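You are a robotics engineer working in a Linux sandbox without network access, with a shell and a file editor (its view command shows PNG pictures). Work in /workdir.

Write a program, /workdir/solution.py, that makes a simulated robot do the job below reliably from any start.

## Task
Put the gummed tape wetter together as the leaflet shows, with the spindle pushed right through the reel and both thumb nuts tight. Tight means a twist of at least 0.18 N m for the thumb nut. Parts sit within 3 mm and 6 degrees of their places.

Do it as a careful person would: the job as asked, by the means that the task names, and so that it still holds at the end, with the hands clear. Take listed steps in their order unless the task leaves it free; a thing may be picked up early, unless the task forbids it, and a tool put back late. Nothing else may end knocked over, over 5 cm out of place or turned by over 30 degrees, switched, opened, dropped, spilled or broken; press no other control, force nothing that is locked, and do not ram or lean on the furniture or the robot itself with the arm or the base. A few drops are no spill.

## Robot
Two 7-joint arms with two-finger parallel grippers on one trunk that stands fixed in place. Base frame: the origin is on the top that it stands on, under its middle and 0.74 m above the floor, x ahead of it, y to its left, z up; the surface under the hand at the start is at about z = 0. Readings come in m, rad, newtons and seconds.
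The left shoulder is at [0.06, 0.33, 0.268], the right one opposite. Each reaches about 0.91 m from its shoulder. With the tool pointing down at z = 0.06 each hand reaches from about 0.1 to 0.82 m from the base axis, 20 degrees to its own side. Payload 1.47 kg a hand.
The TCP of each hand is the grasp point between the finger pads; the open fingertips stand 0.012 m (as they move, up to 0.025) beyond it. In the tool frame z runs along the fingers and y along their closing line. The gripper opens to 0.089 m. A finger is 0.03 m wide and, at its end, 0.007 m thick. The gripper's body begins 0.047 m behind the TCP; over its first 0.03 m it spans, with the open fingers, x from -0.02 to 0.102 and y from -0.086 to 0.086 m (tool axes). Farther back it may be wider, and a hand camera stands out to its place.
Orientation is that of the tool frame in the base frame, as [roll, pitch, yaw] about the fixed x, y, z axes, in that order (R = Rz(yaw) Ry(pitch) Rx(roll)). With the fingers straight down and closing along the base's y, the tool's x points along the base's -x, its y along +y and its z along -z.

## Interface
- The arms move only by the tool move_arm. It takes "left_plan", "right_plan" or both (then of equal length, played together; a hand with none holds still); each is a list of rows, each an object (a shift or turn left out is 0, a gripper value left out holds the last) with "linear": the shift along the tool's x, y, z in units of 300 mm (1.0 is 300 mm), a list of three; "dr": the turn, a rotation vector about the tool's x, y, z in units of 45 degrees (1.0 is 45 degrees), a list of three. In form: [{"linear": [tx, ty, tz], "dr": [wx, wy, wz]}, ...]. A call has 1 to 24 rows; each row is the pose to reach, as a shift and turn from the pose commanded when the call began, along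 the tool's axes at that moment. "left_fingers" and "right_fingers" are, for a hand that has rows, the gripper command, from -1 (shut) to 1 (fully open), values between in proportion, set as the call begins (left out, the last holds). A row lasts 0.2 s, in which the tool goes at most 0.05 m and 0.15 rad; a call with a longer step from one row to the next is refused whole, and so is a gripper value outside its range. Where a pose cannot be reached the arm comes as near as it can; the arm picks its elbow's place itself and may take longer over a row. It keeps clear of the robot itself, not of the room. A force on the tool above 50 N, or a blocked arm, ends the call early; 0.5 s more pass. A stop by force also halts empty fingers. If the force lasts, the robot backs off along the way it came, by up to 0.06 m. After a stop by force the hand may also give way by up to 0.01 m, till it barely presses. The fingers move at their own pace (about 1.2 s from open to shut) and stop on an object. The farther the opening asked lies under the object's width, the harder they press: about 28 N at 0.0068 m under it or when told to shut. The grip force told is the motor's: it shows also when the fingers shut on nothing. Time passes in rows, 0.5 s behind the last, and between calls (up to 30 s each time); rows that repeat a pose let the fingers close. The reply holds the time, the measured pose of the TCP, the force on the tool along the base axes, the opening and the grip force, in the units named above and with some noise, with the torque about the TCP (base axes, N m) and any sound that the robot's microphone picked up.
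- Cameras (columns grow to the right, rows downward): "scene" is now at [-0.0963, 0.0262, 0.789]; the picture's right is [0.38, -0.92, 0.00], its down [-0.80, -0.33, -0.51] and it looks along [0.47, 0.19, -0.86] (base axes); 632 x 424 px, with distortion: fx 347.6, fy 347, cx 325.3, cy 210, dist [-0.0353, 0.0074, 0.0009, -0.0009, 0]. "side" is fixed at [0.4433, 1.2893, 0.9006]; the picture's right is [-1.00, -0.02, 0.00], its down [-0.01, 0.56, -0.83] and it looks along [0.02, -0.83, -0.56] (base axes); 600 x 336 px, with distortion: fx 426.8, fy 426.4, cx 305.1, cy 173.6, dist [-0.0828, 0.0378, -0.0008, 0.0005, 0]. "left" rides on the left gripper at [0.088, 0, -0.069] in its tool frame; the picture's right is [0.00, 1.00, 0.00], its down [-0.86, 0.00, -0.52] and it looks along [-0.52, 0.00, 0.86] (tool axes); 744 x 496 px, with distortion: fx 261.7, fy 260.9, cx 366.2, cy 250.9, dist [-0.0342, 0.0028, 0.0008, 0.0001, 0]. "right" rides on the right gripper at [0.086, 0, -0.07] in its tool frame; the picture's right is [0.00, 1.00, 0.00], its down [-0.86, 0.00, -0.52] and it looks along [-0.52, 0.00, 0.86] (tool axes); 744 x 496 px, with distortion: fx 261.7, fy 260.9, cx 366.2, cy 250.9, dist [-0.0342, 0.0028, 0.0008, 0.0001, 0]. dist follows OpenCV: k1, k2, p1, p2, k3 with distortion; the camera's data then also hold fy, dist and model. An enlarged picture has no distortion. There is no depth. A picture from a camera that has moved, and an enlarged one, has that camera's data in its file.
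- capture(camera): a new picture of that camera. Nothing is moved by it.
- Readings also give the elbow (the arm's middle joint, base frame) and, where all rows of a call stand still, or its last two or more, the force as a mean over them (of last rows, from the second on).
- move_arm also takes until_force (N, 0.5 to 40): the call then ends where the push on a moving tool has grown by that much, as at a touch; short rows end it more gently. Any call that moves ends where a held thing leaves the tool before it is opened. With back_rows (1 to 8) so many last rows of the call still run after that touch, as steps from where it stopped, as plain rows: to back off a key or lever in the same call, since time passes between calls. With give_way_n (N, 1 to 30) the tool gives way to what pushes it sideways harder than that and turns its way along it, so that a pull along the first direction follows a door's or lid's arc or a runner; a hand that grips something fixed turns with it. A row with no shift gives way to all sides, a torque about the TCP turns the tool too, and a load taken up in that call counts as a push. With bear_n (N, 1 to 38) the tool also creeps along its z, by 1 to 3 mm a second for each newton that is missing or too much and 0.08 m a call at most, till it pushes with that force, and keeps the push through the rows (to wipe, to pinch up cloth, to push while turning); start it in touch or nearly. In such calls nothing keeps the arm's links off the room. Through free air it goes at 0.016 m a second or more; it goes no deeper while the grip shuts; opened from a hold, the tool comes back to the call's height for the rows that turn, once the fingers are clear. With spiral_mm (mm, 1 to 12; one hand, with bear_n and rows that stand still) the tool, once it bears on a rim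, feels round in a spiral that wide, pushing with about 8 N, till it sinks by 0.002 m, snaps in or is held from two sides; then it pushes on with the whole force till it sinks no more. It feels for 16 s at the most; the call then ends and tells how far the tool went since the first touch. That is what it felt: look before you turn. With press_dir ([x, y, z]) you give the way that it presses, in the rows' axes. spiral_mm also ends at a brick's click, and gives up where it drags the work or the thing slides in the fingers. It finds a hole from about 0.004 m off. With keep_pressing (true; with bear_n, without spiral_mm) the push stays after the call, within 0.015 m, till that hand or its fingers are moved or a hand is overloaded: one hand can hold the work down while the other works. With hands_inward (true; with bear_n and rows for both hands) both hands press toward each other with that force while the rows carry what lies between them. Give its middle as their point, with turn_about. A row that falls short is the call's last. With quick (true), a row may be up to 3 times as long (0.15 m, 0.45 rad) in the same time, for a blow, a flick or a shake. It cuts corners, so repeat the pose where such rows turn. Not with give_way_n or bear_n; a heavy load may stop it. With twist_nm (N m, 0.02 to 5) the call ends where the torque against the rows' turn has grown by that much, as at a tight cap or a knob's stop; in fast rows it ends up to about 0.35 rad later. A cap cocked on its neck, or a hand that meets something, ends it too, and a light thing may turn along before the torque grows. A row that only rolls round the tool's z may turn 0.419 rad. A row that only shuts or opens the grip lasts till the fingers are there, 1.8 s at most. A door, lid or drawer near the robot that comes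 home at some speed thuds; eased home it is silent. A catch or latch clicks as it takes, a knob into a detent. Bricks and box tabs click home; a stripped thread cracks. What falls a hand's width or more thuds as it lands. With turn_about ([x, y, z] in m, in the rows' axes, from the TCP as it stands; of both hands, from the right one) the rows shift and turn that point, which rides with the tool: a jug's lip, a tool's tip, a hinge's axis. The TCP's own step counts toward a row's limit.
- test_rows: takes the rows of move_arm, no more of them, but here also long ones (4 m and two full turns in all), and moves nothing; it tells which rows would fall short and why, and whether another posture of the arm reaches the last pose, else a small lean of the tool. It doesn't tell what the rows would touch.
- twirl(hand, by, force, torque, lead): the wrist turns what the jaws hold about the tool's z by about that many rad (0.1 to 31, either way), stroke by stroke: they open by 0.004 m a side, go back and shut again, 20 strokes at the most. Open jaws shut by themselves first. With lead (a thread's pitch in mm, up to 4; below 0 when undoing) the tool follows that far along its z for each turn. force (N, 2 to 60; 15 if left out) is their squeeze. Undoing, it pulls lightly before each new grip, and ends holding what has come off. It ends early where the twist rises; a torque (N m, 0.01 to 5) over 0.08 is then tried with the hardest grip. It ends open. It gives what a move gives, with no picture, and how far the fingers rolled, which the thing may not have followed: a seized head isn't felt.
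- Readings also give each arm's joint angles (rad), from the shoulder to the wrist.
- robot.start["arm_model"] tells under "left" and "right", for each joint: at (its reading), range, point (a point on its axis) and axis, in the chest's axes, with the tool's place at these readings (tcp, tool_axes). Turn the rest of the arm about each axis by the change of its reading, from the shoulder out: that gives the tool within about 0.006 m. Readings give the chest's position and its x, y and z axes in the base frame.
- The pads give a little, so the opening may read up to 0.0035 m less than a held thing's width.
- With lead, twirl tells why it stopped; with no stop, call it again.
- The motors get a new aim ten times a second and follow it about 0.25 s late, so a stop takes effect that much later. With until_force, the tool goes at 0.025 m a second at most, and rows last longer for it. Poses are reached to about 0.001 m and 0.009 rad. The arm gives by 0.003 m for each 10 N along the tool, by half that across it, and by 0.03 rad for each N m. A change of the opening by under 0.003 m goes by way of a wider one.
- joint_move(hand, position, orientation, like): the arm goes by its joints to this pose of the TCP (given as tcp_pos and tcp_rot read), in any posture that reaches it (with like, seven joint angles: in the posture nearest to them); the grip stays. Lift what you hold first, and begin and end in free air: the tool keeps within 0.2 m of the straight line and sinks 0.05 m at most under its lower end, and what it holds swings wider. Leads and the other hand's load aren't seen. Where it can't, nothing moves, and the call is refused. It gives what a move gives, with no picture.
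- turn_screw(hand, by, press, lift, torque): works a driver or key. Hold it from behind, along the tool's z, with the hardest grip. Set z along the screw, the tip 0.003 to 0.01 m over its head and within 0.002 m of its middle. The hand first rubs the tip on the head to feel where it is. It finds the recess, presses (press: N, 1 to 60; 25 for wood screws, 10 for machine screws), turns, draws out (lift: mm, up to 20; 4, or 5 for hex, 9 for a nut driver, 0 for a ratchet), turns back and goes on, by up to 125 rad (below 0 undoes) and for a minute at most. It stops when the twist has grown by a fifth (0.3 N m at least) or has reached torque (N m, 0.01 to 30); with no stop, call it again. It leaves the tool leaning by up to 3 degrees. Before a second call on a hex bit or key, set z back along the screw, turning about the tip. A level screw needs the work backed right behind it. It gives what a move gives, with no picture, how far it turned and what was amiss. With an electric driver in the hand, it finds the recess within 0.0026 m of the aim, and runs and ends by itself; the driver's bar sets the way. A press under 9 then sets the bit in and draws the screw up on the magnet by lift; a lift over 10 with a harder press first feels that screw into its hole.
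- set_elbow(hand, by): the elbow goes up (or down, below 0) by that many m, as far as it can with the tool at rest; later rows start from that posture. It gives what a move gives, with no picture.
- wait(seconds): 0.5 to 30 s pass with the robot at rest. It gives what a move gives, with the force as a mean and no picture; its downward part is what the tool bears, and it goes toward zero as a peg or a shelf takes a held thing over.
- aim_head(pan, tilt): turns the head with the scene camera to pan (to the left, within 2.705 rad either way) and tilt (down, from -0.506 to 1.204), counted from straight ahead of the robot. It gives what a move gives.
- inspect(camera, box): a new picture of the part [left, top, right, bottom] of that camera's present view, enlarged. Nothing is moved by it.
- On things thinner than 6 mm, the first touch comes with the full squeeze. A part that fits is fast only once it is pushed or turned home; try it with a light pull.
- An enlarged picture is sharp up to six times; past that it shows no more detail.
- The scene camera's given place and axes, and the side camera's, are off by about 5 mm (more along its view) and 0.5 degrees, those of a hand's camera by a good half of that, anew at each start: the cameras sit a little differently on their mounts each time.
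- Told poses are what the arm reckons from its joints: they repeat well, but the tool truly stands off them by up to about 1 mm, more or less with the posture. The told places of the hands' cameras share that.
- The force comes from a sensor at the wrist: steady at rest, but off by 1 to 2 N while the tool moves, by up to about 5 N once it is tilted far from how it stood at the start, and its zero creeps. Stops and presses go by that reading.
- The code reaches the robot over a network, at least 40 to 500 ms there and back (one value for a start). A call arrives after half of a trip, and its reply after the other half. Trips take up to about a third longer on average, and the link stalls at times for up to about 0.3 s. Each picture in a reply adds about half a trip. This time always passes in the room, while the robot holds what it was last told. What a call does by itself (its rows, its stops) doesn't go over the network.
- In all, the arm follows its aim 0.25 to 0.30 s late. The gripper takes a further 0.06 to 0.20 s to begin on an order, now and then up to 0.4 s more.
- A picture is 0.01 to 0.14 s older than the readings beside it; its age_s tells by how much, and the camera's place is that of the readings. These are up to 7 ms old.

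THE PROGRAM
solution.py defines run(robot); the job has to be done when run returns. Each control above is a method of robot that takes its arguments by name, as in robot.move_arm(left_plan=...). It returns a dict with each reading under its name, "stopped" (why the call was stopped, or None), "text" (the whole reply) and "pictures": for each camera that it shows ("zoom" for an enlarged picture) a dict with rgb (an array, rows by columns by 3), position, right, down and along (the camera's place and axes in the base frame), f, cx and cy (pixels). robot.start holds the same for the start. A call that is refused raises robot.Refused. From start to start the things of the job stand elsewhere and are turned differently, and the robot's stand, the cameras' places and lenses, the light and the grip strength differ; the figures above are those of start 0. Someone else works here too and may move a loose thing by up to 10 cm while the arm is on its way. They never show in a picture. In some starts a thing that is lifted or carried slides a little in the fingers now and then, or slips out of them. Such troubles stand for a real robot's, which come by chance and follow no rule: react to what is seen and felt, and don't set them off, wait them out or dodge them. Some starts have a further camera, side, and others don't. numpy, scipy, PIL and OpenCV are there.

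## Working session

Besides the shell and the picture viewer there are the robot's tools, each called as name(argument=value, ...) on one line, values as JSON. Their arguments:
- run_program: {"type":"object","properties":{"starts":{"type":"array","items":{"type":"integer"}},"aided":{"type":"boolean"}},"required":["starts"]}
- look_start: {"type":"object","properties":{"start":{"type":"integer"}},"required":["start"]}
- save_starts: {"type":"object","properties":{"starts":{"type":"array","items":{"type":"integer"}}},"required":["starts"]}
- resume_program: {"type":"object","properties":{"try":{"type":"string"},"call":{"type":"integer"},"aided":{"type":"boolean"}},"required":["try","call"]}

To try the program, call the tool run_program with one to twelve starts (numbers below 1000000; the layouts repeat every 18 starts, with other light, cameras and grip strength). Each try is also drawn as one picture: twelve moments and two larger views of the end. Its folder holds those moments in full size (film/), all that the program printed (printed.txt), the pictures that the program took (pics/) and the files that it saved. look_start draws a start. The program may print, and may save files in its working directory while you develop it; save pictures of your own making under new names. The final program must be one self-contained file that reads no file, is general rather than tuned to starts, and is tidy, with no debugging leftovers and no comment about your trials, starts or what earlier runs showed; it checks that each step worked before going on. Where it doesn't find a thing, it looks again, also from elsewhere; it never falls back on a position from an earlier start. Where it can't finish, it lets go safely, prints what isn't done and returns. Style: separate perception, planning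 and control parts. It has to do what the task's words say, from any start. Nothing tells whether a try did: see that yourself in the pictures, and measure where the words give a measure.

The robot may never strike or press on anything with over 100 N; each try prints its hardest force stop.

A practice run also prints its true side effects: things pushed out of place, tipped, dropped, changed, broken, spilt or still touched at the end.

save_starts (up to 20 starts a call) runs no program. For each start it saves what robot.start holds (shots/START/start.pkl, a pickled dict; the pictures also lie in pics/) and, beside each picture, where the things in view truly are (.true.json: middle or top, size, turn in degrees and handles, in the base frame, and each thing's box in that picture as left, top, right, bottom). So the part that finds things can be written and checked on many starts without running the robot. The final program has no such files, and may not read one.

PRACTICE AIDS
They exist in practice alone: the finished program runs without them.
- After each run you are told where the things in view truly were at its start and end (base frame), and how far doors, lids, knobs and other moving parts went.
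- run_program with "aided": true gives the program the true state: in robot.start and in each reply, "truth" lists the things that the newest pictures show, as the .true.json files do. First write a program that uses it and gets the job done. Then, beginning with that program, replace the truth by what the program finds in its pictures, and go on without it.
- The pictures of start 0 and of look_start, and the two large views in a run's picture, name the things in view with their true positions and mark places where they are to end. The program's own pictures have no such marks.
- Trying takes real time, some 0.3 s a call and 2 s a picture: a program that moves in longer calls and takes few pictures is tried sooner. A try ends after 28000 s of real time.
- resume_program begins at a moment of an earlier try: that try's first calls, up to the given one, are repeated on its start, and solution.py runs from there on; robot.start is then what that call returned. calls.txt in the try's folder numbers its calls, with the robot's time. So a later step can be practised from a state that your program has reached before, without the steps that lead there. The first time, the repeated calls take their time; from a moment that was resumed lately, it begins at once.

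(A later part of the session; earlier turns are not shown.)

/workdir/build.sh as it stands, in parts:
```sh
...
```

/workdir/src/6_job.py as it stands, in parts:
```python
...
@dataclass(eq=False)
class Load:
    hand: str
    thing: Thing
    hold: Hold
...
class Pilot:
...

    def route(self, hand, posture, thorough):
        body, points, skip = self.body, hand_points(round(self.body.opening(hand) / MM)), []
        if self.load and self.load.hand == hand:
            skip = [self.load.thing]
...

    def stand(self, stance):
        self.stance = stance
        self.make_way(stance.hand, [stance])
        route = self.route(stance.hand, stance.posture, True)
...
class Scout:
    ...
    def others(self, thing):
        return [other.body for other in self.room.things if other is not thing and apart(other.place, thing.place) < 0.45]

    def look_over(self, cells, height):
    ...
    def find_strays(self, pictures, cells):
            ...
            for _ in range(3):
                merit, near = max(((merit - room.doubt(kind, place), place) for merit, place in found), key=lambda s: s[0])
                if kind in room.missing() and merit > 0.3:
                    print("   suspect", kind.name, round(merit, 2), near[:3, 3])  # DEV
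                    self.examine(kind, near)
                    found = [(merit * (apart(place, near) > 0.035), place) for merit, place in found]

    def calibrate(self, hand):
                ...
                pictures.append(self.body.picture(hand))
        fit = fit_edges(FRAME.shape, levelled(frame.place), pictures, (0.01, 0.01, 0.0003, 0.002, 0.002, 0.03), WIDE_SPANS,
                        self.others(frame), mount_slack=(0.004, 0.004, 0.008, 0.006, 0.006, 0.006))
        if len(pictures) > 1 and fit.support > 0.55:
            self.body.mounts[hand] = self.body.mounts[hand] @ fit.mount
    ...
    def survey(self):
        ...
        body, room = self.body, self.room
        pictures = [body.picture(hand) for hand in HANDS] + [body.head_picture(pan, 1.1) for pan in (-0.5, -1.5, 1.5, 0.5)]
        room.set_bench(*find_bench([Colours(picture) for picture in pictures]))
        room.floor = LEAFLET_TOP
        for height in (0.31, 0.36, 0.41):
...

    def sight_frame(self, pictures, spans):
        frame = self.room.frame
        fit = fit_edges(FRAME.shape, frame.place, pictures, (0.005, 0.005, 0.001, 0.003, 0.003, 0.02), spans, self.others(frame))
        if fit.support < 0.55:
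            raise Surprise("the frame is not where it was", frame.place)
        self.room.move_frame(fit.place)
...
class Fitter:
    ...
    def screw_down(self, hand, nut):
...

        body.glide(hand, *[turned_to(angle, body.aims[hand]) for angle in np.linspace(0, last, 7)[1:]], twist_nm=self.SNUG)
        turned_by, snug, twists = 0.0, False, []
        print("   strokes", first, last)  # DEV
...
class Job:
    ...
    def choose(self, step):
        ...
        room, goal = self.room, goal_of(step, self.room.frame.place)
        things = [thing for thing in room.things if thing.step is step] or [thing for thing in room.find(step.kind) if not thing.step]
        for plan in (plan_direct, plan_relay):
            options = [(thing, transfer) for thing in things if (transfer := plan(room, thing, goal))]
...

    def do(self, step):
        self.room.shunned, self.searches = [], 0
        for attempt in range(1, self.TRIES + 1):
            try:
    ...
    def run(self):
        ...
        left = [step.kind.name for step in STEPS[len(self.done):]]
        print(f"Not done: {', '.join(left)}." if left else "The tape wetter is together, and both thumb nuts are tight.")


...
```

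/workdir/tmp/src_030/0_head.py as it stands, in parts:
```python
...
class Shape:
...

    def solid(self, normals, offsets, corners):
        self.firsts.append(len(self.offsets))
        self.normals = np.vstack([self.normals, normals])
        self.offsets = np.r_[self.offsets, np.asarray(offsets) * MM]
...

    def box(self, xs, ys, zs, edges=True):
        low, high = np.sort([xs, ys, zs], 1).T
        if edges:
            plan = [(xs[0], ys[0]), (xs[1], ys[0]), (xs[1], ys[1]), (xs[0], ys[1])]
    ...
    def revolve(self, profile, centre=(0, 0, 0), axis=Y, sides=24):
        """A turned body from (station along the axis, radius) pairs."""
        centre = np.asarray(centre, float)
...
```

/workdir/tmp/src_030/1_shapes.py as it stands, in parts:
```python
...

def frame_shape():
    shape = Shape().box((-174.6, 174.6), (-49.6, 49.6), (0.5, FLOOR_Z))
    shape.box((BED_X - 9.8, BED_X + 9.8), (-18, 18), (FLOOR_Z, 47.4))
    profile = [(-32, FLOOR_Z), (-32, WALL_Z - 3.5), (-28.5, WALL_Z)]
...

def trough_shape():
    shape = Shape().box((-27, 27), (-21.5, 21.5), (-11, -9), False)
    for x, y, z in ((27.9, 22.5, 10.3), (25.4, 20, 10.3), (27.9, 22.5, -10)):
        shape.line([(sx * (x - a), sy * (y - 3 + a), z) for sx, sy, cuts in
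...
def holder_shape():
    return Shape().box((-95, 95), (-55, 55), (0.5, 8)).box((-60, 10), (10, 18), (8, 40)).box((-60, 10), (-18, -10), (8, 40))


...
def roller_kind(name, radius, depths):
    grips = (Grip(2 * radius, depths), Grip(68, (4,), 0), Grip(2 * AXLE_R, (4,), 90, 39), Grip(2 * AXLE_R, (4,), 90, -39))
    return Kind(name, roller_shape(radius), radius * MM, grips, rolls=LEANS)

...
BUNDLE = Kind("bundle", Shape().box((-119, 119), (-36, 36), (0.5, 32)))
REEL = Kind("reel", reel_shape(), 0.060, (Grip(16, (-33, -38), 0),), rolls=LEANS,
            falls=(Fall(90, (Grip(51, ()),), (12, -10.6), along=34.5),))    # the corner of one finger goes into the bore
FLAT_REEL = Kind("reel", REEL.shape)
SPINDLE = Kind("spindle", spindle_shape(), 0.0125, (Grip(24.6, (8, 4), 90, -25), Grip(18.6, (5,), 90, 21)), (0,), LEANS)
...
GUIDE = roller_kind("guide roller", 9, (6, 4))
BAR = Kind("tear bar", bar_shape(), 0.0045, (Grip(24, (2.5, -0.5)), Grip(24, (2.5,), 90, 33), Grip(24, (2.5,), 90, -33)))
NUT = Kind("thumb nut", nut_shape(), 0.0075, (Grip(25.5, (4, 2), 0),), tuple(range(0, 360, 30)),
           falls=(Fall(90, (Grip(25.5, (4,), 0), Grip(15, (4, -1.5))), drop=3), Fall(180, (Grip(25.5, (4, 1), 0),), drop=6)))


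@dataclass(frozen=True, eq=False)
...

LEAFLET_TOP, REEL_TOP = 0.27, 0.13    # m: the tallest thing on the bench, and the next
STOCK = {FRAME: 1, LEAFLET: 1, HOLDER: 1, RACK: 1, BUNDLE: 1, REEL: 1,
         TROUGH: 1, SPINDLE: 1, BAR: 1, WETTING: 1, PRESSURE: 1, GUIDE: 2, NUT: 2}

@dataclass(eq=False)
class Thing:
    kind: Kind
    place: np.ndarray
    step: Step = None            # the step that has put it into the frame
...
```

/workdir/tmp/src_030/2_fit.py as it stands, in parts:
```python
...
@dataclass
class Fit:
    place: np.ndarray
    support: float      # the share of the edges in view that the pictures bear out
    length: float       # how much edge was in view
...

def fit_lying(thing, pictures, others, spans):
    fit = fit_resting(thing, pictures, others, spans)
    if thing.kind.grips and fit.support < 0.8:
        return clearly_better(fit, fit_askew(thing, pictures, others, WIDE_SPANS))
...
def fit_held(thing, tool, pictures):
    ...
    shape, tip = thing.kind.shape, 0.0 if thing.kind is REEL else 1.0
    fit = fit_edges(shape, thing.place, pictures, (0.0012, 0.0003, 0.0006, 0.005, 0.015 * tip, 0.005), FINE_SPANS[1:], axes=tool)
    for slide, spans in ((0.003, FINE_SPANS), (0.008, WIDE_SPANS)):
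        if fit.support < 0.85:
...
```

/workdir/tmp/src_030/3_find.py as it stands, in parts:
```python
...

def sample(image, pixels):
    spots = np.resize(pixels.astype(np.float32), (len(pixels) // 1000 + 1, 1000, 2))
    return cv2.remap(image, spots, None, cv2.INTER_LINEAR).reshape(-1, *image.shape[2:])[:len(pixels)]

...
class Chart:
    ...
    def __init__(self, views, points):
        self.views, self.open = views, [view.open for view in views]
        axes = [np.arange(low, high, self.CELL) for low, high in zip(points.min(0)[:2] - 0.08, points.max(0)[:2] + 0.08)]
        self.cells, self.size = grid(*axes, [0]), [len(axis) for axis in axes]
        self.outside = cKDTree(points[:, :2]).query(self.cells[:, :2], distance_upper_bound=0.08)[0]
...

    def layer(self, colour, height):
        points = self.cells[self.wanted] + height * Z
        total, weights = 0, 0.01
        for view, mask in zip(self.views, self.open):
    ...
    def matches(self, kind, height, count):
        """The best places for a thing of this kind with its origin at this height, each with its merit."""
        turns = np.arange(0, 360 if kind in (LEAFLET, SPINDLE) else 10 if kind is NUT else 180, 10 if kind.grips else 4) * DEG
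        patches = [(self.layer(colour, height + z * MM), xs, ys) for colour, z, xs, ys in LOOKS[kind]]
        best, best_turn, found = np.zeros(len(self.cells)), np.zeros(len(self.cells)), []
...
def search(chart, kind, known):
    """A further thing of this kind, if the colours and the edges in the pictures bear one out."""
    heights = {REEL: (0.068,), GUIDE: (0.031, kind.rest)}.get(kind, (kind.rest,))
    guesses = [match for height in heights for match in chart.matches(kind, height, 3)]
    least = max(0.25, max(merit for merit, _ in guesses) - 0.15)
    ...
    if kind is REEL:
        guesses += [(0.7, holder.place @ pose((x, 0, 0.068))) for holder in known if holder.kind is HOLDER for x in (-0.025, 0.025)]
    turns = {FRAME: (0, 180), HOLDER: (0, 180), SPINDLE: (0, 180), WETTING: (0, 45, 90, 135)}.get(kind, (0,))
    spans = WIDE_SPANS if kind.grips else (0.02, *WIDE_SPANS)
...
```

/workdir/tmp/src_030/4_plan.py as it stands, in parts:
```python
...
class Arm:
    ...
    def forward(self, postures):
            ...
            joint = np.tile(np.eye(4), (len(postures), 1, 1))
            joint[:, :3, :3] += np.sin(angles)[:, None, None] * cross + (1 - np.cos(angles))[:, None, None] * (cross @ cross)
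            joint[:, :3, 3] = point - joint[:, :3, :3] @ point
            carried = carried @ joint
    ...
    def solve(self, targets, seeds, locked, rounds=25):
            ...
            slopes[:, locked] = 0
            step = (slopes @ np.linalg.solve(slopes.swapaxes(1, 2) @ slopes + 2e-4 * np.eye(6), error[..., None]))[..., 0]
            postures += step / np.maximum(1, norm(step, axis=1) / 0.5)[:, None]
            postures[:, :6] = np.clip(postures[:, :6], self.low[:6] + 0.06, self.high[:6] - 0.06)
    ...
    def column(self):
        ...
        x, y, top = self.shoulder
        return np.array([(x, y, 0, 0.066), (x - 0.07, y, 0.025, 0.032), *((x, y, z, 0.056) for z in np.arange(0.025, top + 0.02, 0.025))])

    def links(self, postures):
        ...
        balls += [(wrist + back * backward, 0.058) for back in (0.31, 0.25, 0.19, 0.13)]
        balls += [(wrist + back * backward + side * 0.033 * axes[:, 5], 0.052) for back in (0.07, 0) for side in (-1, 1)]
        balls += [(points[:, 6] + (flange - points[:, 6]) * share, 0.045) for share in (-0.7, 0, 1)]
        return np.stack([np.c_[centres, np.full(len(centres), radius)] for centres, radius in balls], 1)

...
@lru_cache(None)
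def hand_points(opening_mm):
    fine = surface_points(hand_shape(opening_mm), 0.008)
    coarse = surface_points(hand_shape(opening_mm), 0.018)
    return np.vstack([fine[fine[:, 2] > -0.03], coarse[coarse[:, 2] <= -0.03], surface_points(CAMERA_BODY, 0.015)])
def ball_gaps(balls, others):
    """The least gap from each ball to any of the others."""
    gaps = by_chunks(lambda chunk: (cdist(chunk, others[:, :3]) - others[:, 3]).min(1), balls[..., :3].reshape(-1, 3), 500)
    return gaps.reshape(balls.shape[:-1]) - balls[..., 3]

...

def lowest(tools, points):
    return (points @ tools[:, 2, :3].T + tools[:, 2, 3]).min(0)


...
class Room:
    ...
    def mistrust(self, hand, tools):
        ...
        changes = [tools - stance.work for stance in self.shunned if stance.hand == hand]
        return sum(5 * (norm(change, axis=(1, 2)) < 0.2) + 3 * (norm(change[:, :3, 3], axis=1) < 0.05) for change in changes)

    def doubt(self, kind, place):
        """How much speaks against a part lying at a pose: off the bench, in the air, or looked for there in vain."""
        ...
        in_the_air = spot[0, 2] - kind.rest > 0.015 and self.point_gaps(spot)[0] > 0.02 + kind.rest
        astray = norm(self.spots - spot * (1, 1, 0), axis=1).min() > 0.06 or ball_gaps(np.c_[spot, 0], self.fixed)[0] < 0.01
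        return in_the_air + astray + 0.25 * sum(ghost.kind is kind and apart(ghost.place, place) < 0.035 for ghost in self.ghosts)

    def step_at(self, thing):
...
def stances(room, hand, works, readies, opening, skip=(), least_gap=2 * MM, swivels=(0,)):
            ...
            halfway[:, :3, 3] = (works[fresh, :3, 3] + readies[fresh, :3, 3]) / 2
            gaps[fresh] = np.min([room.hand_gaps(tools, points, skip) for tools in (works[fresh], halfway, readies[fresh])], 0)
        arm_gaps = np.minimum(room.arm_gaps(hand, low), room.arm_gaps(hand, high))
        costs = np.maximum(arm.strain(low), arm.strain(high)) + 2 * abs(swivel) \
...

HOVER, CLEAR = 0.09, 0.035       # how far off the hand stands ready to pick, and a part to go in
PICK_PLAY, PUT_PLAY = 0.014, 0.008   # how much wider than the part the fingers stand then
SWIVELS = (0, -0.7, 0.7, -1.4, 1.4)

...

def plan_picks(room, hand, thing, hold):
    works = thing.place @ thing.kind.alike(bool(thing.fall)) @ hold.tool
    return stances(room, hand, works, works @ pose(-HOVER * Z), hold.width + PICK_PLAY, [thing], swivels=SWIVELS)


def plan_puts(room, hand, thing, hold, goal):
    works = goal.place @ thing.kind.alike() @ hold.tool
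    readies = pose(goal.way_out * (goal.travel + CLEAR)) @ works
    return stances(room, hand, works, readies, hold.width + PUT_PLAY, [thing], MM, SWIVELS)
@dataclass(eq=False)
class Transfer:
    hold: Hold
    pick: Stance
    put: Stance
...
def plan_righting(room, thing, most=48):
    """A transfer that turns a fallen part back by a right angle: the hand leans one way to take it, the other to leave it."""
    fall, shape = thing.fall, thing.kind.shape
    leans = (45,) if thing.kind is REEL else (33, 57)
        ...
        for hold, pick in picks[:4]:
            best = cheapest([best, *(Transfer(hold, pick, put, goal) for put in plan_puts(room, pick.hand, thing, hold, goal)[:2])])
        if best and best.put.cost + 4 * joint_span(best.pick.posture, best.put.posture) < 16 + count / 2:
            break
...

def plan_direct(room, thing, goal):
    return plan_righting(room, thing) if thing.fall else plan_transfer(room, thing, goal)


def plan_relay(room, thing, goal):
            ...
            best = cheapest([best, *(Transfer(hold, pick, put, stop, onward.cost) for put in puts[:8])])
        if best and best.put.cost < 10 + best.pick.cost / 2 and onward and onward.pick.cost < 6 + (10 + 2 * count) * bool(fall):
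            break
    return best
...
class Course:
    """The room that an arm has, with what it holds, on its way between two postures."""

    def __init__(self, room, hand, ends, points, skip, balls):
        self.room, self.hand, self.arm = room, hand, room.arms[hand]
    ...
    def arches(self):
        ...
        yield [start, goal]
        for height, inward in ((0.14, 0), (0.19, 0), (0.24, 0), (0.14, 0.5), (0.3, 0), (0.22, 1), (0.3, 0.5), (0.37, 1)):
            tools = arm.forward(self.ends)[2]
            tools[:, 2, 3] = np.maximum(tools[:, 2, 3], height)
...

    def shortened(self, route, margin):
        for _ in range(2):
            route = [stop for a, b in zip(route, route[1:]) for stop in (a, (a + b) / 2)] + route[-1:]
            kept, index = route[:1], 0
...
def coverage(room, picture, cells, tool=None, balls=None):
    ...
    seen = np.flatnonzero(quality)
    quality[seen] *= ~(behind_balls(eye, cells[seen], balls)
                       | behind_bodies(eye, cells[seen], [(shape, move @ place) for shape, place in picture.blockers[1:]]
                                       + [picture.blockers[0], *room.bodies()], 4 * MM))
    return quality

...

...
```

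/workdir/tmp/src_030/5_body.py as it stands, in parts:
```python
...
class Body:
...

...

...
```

```bash
cd /workdir; grep -n "thud" runs/030_start*/log.txt | cut -c1-260; cat > tmp/tidy.py <<'E'
def edit(path, pairs):
    s = open(path).read()
    for old, new in pairs:
        assert s.count(old) == 1, (path, s.count(old), old)
        s = s.replace(old, new)
    open(path, 'w').write(s)

edit('src/0_head.py', [
('''    def solid(self, normals, offsets, corners):
''', '''    def solid(self, normals, offsets, corners):
        """Adds a convex solid, given by the planes of its faces."""
'''),
('''    def box(self, xs, ys, zs, edges=True):
''', '''    def box(self, xs, ys, zs, edges=True):
        """Adds a box between pairs of coordinates."""
'''),
('''"""A turned body from (station along the axis, radius) pairs."""''', '''"""Adds a turned body from (station along the axis, radius) pairs."""'''),
])

edit('src/1_shapes.py', [
('''def frame_shape():
''', '''def frame_shape():
    """The base with the reel's cheeks, the slotted walls, and the tear bar's bed with its studs."""
'''),
('''def trough_shape():
''', '''def trough_shape():
    """An open tray with cut corners."""
'''),
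('''    return Shape().box((-95, 95), (-55, 55), (0.5, 8)).box((-60, 10), (10, 18), (8, 40)).box((-60, 10), (-18, -10), (8, 40))
''', '''    shape = Shape().box((-95, 95), (-55, 55), (0.5, 8))
    return shape.box((-60, 10), (10, 18), (8, 40)).box((-60, 10), (-18, -10), (8, 40))
'''),
('''    grips = (Grip(2 * radius, depths), Grip(68, (4,), 0), Grip(2 * AXLE_R, (4,), 90, 39), Grip(2 * AXLE_R, (4,), 90, -39))
''', '''    """A roller is held by its body, from end to end, or by one of its axles."""
    grips = (Grip(2 * radius, depths), Grip(68, (4,), 0), *(Grip(2 * AXLE_R, (4,), 90, y) for y in (39, -39)))
'''),
('''REEL = Kind("reel", reel_shape(), 0.060, (Grip(16, (-33, -38), 0),), rolls=LEANS,
            falls=(Fall(90, (Grip(51, ()),), (12, -10.6), along=34.5),))    # the corner of one finger goes into the bore
''', '''BY_THE_BORE = Fall(90, (Grip(51, ()),), (12, -10.6), along=34.5)    # one finger on the rim, one in the bore
REEL = Kind("reel", reel_shape(), 0.060, (Grip(16, (-33, -38), 0),), rolls=LEANS, falls=(BY_THE_BORE,))
'''),
('''BAR = Kind("tear bar", bar_shape(), 0.0045, (Grip(24, (2.5, -0.5)), Grip(24, (2.5,), 90, 33), Grip(24, (2.5,), 90, -33)))
''', '''BAR = Kind("tear bar", bar_shape(), 0.0045, (Grip(24, (2.5, -0.5)), *(Grip(24, (2.5,), 90, y) for y in (33, -33))))
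'''),
('''           falls=(Fall(90, (Grip(25.5, (4,), 0), Grip(15, (4, -1.5))), drop=3), Fall(180, (Grip(25.5, (4, 1), 0),), drop=6)))
''', '''           falls=(Fall(90, (Grip(25.5, (4,), 0), Grip(15, (4, -1.5))), drop=3),
                  Fall(180, (Grip(25.5, (4, 1), 0),), drop=6)))
'''),
('''class Thing:
''', '''class Thing:
    """Something in the room, and where it is."""
'''),
])

edit('src/2_fit.py', [
('''class Fit:
''', '''class Fit:
    """Where a shape's edges match the pictures best, and how well."""
'''),
('''def fit_lying(thing, pictures, others, spans):
''', '''def fit_lying(thing, pictures, others, spans):
    """Fits a thing that is not held: as resting, or else as lying askew."""
'''),
('''    fit = fit_edges(shape, thing.place, pictures, (0.0012, 0.0003, 0.0006, 0.005, 0.015 * tip, 0.005), FINE_SPANS[1:], axes=tool)
''', '''    slack = (0.0012, 0.0003, 0.0006, 0.005, 0.015 * tip, 0.005)
    fit = fit_edges(shape, thing.place, pictures, slack, FINE_SPANS[1:], axes=tool)
'''),
])

edit('src/3_find.py', [
('''def sample(image, pixels):
''', '''def sample(image, pixels):
    """The picture's values at a list of pixels of any length."""
'''),
('''        axes = [np.arange(low, high, self.CELL) for low, high in zip(points.min(0)[:2] - 0.08, points.max(0)[:2] + 0.08)]
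''', '''        axes = [np.arange(values.min() - 0.08, values.max() + 0.08, self.CELL) for values in points[:, :2].T]
'''),
('''    def layer(self, colour, height):
''', '''    def layer(self, colour, height):
        """The colour's share in each cell at a height, as a mean over the pictures that show it."""
'''),
('''        turns = np.arange(0, 360 if kind in (LEAFLET, SPINDLE) else 10 if kind is NUT else 180, 10 if kind.grips else 4) * DEG
''', '''        turns = np.arange(0, {LEAFLET: 360, SPINDLE: 360, NUT: 10}.get(kind, 180), 10 if kind.grips else 4) * DEG
'''),
('''        guesses += [(0.7, holder.place @ pose((x, 0, 0.068))) for holder in known if holder.kind is HOLDER for x in (-0.025, 0.025)]
''', '''        guesses += [(0.7, holder.place @ pose((x, 0, REEL_IN_HOLDER)))
                    for holder in known if holder.kind is HOLDER for x in (-0.025, 0.025)]
'''),
('''    heights = {REEL: (0.068,), GUIDE: (0.031, kind.rest)}.get(kind, (kind.rest,))
''', '''    heights = {REEL: (REEL_IN_HOLDER,), GUIDE: (GUIDE_ON_RACK, kind.rest)}.get(kind, (kind.rest,))
'''),
])
edit('src/1_shapes.py', [
('''LEAFLET_TOP, REEL_TOP = 0.27, 0.13    # m: the tallest thing on the bench, and the next
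''', '''LEAFLET_TOP, REEL_TOP = 0.27, 0.13              # m: the tallest thing on the bench, and the next
REEL_IN_HOLDER, GUIDE_ON_RACK = 0.068, 0.031    # m: how high their axes lie there
'''),
])

edit('src/4_plan.py', [
('''            joint[:, :3, :3] += np.sin(angles)[:, None, None] * cross + (1 - np.cos(angles))[:, None, None] * (cross @ cross)
''', '''            sine, cosine = np.sin(angles)[:, None, None], np.cos(angles)[:, None, None]
            joint[:, :3, :3] += sine * cross + (1 - cosine) * (cross @ cross)
'''),
('''            step = (slopes @ np.linalg.solve(slopes.swapaxes(1, 2) @ slopes + 2e-4 * np.eye(6), error[..., None]))[..., 0]
''', '''            damped = slopes.swapaxes(1, 2) @ slopes + 2e-4 * np.eye(6)
            step = (slopes @ np.linalg.solve(damped, error[..., None]))[..., 0]
'''),
('''        return np.array([(x, y, 0, 0.066), (x - 0.07, y, 0.025, 0.032), *((x, y, z, 0.056) for z in np.arange(0.025, top + 0.02, 0.025))])
''', '''        foot = [(x, y, 0, 0.066), (x - 0.07, y, 0.025, 0.032)]
        return np.array(foot + [(x, y, z, 0.056) for z in np.arange(0.025, top + 0.02, 0.025)])
'''),
('''        balls += [(wrist + back * backward + side * 0.033 * axes[:, 5], 0.052) for back in (0.07, 0) for side in (-1, 1)]
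''', '''        balls += [(wrist + back * backward + side * 0.033 * axes[:, 5], 0.052)
                  for back, side in product((0.07, 0), (-1, 1))]
'''),
('''    gaps = by_chunks(lambda chunk: (cdist(chunk, others[:, :3]) - others[:, 3]).min(1), balls[..., :3].reshape(-1, 3), 500)
''', '''    centres = balls[..., :3].reshape(-1, 3)
    gaps = by_chunks(lambda chunk: (cdist(chunk, others[:, :3]) - others[:, 3]).min(1), centres, 500)
'''),
('''def hand_points(opening_mm):
''', '''def hand_points(opening_mm):
    """Points spread over the gripper and its camera, closest together at the fingertips."""
'''),
('''def lowest(tools, points):
''', '''def lowest(tools, points):
    """The height of the lowest of some points that ride on the tool, for each of its poses."""
'''),
('''        return sum(5 * (norm(change, axis=(1, 2)) < 0.2) + 3 * (norm(change[:, :3, 3], axis=1) < 0.05) for change in changes)
''', '''        return sum(5 * (norm(change, axis=(1, 2)) < 0.2) + 3 * (norm(change[:, :3, 3], axis=1) < 0.05)
                   for change in changes)
'''),
('''        astray = norm(self.spots - spot * (1, 1, 0), axis=1).min() > 0.06 or ball_gaps(np.c_[spot, 0], self.fixed)[0] < 0.01
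        return in_the_air + astray + 0.25 * sum(ghost.kind is kind and apart(ghost.place, place) < 0.035 for ghost in self.ghosts)
''', '''        off_the_bench = norm(self.spots - spot * (1, 1, 0), axis=1).min() > 0.06
        on_the_robot = ball_gaps(np.c_[spot, 0], self.fixed)[0] < 0.01
        in_vain = sum(ghost.kind is kind and apart(ghost.place, place) < 0.035 for ghost in self.ghosts)
        return in_the_air + (off_the_bench or on_the_robot) + 0.25 * in_vain
'''),
('''            gaps[fresh] = np.min([room.hand_gaps(tools, points, skip) for tools in (works[fresh], halfway, readies[fresh])], 0)
''', '''            passed = works[fresh], halfway, readies[fresh]
            gaps[fresh] = np.min([room.hand_gaps(tools, points, skip) for tools in passed], 0)
'''),
('''HOVER, CLEAR = 0.09, 0.035       # how far off the hand stands ready to pick, and a part to go in
PICK_PLAY, PUT_PLAY = 0.014, 0.008   # how much wider than the part the fingers stand then
''', '''HOVER, CLEAR = 0.09, 0.035            # how far off the hand stands ready to pick, and a part to go in
PICK_PLAY, PUT_PLAY = 0.014, 0.008    # how much wider than the part the fingers stand then
'''),
('''def plan_picks(room, hand, thing, hold):
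''', '''def plan_picks(room, hand, thing, hold):
    """The stances for taking a part with a hold."""
'''),
('''def plan_puts(room, hand, thing, hold, goal):
''', '''def plan_puts(room, hand, thing, hold, goal):
    """The stances for bringing a part, so held, to a goal."""
'''),
('''class Transfer:
''', '''class Transfer:
    """A way to bring a part from where it lies to a goal, in one grip."""
'''),
('''    """A transfer that turns a fallen part back by a right angle: the hand leans one way to take it, the other to leave it."""
''', '''    """A transfer that turns a fallen part back by a right angle.

    The hand leans one way to take the part and the other way to leave it.
    """
'''),
('''            best = cheapest([best, *(Transfer(hold, pick, put, goal) for put in plan_puts(room, pick.hand, thing, hold, goal)[:2])])
''', '''            puts = plan_puts(room, pick.hand, thing, hold, goal)
            best = cheapest([best, *(Transfer(hold, pick, put, goal) for put in puts[:2])])
'''),
('''def plan_direct(room, thing, goal):
''', '''def plan_direct(room, thing, goal):
    """A transfer that takes a part straight to its goal or, if it has fallen over, turns it back."""
'''),
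('''        if best and best.put.cost < 10 + best.pick.cost / 2 and onward and onward.pick.cost < 6 + (10 + 2 * count) * bool(fall):
''', '''        goes_on_easily = onward and onward.pick.cost < (16 + 2 * count if fall else 6)
        if best and best.put.cost < 10 + best.pick.cost / 2 and goes_on_easily:
'''),
('''    """The room that an arm has, with what it holds, on its way between two postures."""
''', '''    """The room that an arm has, with what it holds, on its way between two postures."""
    ARCHES = ((0.14, 0), (0.19, 0), (0.24, 0), (0.14, 0.5), (0.3, 0), (0.22, 1), (0.3, 0.5), (0.37, 1))
'''),
('''        for height, inward in ((0.14, 0), (0.19, 0), (0.24, 0), (0.14, 0.5), (0.3, 0), (0.22, 1), (0.3, 0.5), (0.37, 1)):
''', '''        for height, inward in self.ARCHES:
'''),
('''    def shortened(self, route, margin):
''', '''    def shortened(self, route, margin):
        """A route with its corners cut wherever that is clear."""
'''),
('''    quality[seen] *= ~(behind_balls(eye, cells[seen], balls)
                       | behind_bodies(eye, cells[seen], [(shape, move @ place) for shape, place in picture.blockers[1:]]
                                       + [picture.blockers[0], *room.bodies()], 4 * MM))
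''', '''    post, (hand, place) = picture.blockers
    bodies = [(hand, move @ place), post, *room.bodies()]
    quality[seen] *= ~(behind_balls(eye, cells[seen], balls) | behind_bodies(eye, cells[seen], bodies, 4 * MM))
'''),
('''    tools = tools[tools[:, 1, 3] * np.sign(arm.shoulder[1]) > 0.1 - 0.5 * tools[:, 0, 3]]    # not into the other arm's room
''', '''    on_its_own_side = tools[:, 1, 3] * np.sign(arm.shoulder[1]) > 0.1 - 0.5 * tools[:, 0, 3]
    tools = tools[on_its_own_side]
'''),
('''    tools = np.array([pose((*spot[:2], room.floor + height), Z * turn * DEG) @ pose((ahead, aside, 0)) @ DOWN
                      for turn, ahead, aside, height in grid(range(0, 360, 30), (-0.12, -0.03), (-0.07, 0, 0.07), (0.04, 0.12))])
''', '''    offsets = grid(range(0, 360, 30), (-0.12, -0.03), (-0.07, 0, 0.07), (0.04, 0.12))
    tools = np.array([pose((*spot[:2], room.floor + height), Z * turn * DEG) @ pose((ahead, aside, 0)) @ DOWN
                      for turn, ahead, aside, height in offsets])
'''),
('''        return stance.cost + 2 * joint_span(stance.posture, posture_of(stance.hand)) + 25 * norm(eye - spot) - 15 * parallax
''', '''        effort = stance.cost + 2 * joint_span(stance.posture, posture_of(stance.hand))
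        return effort + 25 * norm(eye - spot) - 15 * parallax
'''),
])

edit('src/5_body.py', [
('''    def fingers(self, hand, opening):
''', '''    def fingers(self, hand, opening):
        """Sets the opening; with 0 the fingers shut on what lies between them."""
'''),
('''    def hand_picture(self, hand, data):
''', '''    def hand_picture(self, hand, data):
        """A picture of a hand's camera, with the robot as it stands and the camera's mount corrected."""
'''),
])

edit('src/6_job.py', [
('''class Load:
''', '''class Load:
    """A part in a hand, on its way to a goal."""
'''),
('''    def route(self, hand, posture, thorough):
''', '''    def route(self, hand, posture, thorough):
        """Waypoints from where an arm is to a posture, with room for what it holds, or None."""
'''),
('''    def stand(self, stance):
''', '''    def stand(self, stance):
        """Takes an arm to the ready pose of a stance."""
'''),
('''        return [other.body for other in self.room.things if other is not thing and apart(other.place, thing.place) < 0.45]
''', '''        """The bodies near enough to a thing to hide a part of it."""
        return [other.body for other in self.room.things
                if other is not thing and apart(other.place, thing.place) < 0.45]
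'''),
('''                merit, near = max(((merit - room.doubt(kind, place), place) for merit, place in found), key=lambda s: s[0])
''', '''                merit, near = max(((merit - room.doubt(kind, at), at) for merit, at in found), key=itemgetter(0))
'''),
('''                    found = [(merit * (apart(place, near) > 0.035), place) for merit, place in found]
''', '''                    found = [(merit * (apart(at, near) > 0.035), at) for merit, at in found]
'''),
('''        fit = fit_edges(FRAME.shape, levelled(frame.place), pictures, (0.01, 0.01, 0.0003, 0.002, 0.002, 0.03), WIDE_SPANS,
                        self.others(frame), mount_slack=(0.004, 0.004, 0.008, 0.006, 0.006, 0.006))
''', '''        slack, mount_slack = (0.01, 0.01, 0.0003, 0.002, 0.002, 0.03), (0.004, 0.004, 0.008, 0.006, 0.006, 0.006)
        fit = fit_edges(FRAME.shape, levelled(frame.place), pictures, slack, WIDE_SPANS, self.others(frame),
                        mount_slack=mount_slack)
'''),
('''        pictures = [body.picture(hand) for hand in HANDS] + [body.head_picture(pan, 1.1) for pan in (-0.5, -1.5, 1.5, 0.5)]
''', '''        pictures = [body.picture(hand) for hand in HANDS]
        pictures += [body.head_picture(pan, 1.1) for pan in (-0.5, -1.5, 1.5, 0.5)]
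'''),
('''    def sight_frame(self, pictures, spans):
        frame = self.room.frame
        fit = fit_edges(FRAME.shape, frame.place, pictures, (0.005, 0.005, 0.001, 0.003, 0.003, 0.02), spans, self.others(frame))
''', '''    def sight_frame(self, pictures, spans):
        """Notes where exactly the pictures show the frame."""
        frame, slack = self.room.frame, (0.005, 0.005, 0.001, 0.003, 0.003, 0.02)
        fit = fit_edges(FRAME.shape, frame.place, pictures, slack, spans, self.others(frame))
'''),
('''        body.glide(hand, *[turned_to(angle, body.aims[hand]) for angle in np.linspace(0, last, 7)[1:]], twist_nm=self.SNUG)
''', '''        first_turn = [turned_to(angle, body.aims[hand]) for angle in np.linspace(0, last, 7)[1:]]
        body.glide(hand, *first_turn, twist_nm=self.SNUG)
'''),
('''        things = [thing for thing in room.things if thing.step is step] or [thing for thing in room.find(step.kind) if not thing.step]
''', '''        in_the_seat = [thing for thing in room.things if thing.step is step]
        things = in_the_seat or [thing for thing in room.find(step.kind) if not thing.step]
'''),
('''    def do(self, step):
''', '''    def do(self, step):
        """Works at a step till it is done or the tries are used up, and tells which."""
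'''),
('''        print(f"Not done: {', '.join(left)}." if left else "The tape wetter is together, and both thumb nuts are tight.")
''', '''        if left:
            print(f"Not done: {', '.join(left)}.")
        else:
            print("The tape wetter is together, and both thumb nuts are tight.")
'''),
])
E
python tmp/tidy.py && ./build.sh final && awk 'length>120{print FNR": "length}' solution.py; grep -n "blockers" src/*.py
```

```text
runs/030_start68/log.txt:262:  [248] t=517.1 joint_move left n=0 p=[0.5644, 0.1977, 0.1416] w=0.0 F=[-0.5, -0.5, -0.3] ['heard: thud', 'stopped (left hand): the held thing left the tool; the commanded pose is now the measured one']
2295 solution.py
src/2_fit.py:46:        self.blockers = [(POST, np.eye(4))] + ([] if tool is None else [(hand_shape(round(opening / MM)), tool)])
src/2_fit.py:84:            | behind_bodies(self.eye, points, [*self.blockers, *others], grow)
src/4_plan.py:613:    post, (hand, place) = picture.blockers
```

```bash
cd /workdir; head -20 dev/lib.py; ls dev | tr '\n' ' '; cd dev; (OMP_NUM_THREADS=1 timeout 280 python t19.py 5 2>&1 | tail -4) & (OMP_NUM_THREADS=1 timeout 400 python dry.py 3 5 8 2>&1 | tail -7); wait
```

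```text
"""dev: load the sources as one module namespace, plus drawing helpers"""
import glob,json,os,sys,pickle,time
_here=os.path.dirname(os.path.abspath(__file__))
exec(compile(''.join(open(f).read() for f in sorted(glob.glob(_here+'/../src/*.py'))),'all_src','exec'))
def rawpic(path):
    path=path[:-4] if path.endswith('.png') else path
    c=json.load(open(path+'.json')); c['rgb']=cv2.imread(path+'.png')[:,:,::-1].copy(); return c
def draw(pic,items,others=(),gamma=.75):
    im=(255*(pic.rgb[:,:,::-1]/255.)**gamma).astype(np.uint8).copy()
    for (shape,place),col in zip(items,[(0,255,0),(255,0,255),(0,255,255),(255,255,0)]*9):
        P,_=visible_edges(shape,place,pic,others,max(.7e-3,4*norm(place[:3,3]-pic.eye)/pic.focal[0]))
        for u in pic.project(apply(place,P))[0]: cv2.circle(im,(int(u[0]*16),int(u[1]*16)),14,col,-1,cv2.LINE_AA,4)
    return im
def sheet(ims,path,cols=3,w=620):
    h=int(w*2/3); ims=[cv2.resize(i,(w,h),interpolation=cv2.INTER_AREA) for i in ims]
    cols=min(cols,len(ims))
    while len(ims)%cols: ims.append(ims[0]*0)
    cv2.imwrite(path,np.vstack([np.hstack(ims[i:i+cols]) for i in range(0,len(ims),cols)]))
benches.pkl benches.py dry.py e_drop.py e_exp.py e_probe.py e_refuse.py e_spindle.py lib.py meas1.py meas2.py meas3.py meas4.py meas5.py mont.py replay.py sv.py t1.py t10.py t11.py t12.py t13.py t14.py t15.py t16.py t17.py t18.py t19.py t2.py t20.py t21.py t22.py t23.py t24.py t3.py t4.py t5.py t6.py t7.py t8.py t9.py truth.py util.py x_base.py x_dev.py x_head.py x_survey.py x_tw.py 5 trough 180 55.5 0 direct 2.9 ('right', np.float64(26.6), [33, 57], [-0.0, -1.0, 0.0], [0.0, 3.0, 0.5])
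5 trough 180 55.5 100 direct 3.3 ('right', np.float64(27.4), [33, 57], [-0.0, -1.0, 0.0], [0.0, 3.0, 0.5])
5 trough 180 55.5 200 direct 2.8 ('right', np.float64(27.1), [33, 57], [-0.0, -1.0, 0.0], [0.0, 3.0, 0.5])
5 reel 90 51 0 direct 1.6 ('left', np.float64(23.0), [45, 45], [0.0, 0.0, 1.0], [-34.5, -12.0, -10.6])
    The tape wetter is together, and both thumb nuts are tight.
3 {'swings': 64, 'span': 29.4, 'carry': 7.31, 'high': 0.34, 'pics': 23, 'explore': [(4, 1.7)], 'strokes': [[-0.0, 2.4], [-0.0, 2.4]]} cpu 71
    The tape wetter is together, and both thumb nuts are tight.
5 {'swings': 68, 'span': 27.83, 'carry': 6.65, 'high': 0.25, 'pics': 22, 'explore': [], 'strokes': [[-0.0, 2.4], [-0.0, 2.4]]} cpu 83
    The tape wetter is together, and both thumb nuts are tight.
8 {'swings': 69, 'span': 28.97, 'carry': 7.72, 'high': 0.25, 'pics': 23, 'explore': [], 'strokes': [[-0.0, 2.4], [-1.0, 1.4]]} cpu 56
108 MB
```

```bash
cd /workdir; ./build.sh final; grep -nE "print\(|DEV|open\(|import " solution.py; grep -niE "#.*(start|trial|run|try)|\"\"\".*(trial|earlier|layout)" solution.py; rm -rf tmp/src_031; cp -r src tmp/src_031; cp solution.py tmp/solution_031.py
```

```text
2295 solution.py
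7:from contextlib import suppress
8:from dataclasses import dataclass, replace
9:from functools import cached_property, lru_cache, partial
10:from itertools import islice, product
11:from operator import itemgetter
13:import cv2
14:import numpy as np
15:from numpy.linalg import inv, norm
16:from scipy.spatial import cKDTree
17:from scipy.spatial.distance import cdist
18:from scipy.spatial.transform import Rotation
2257:                print(f"Setback: {setback}.")
2285:            print(f"Stopped: {trouble}.")
2289:            print(f"Not done: {', '.join(left)}.")
2291:            print("The tape wetter is together, and both thumb nuts are tight.")
39:# Geometry
375:    rolls: tuple = (0,)          # turns about its axis that are worth trying
```

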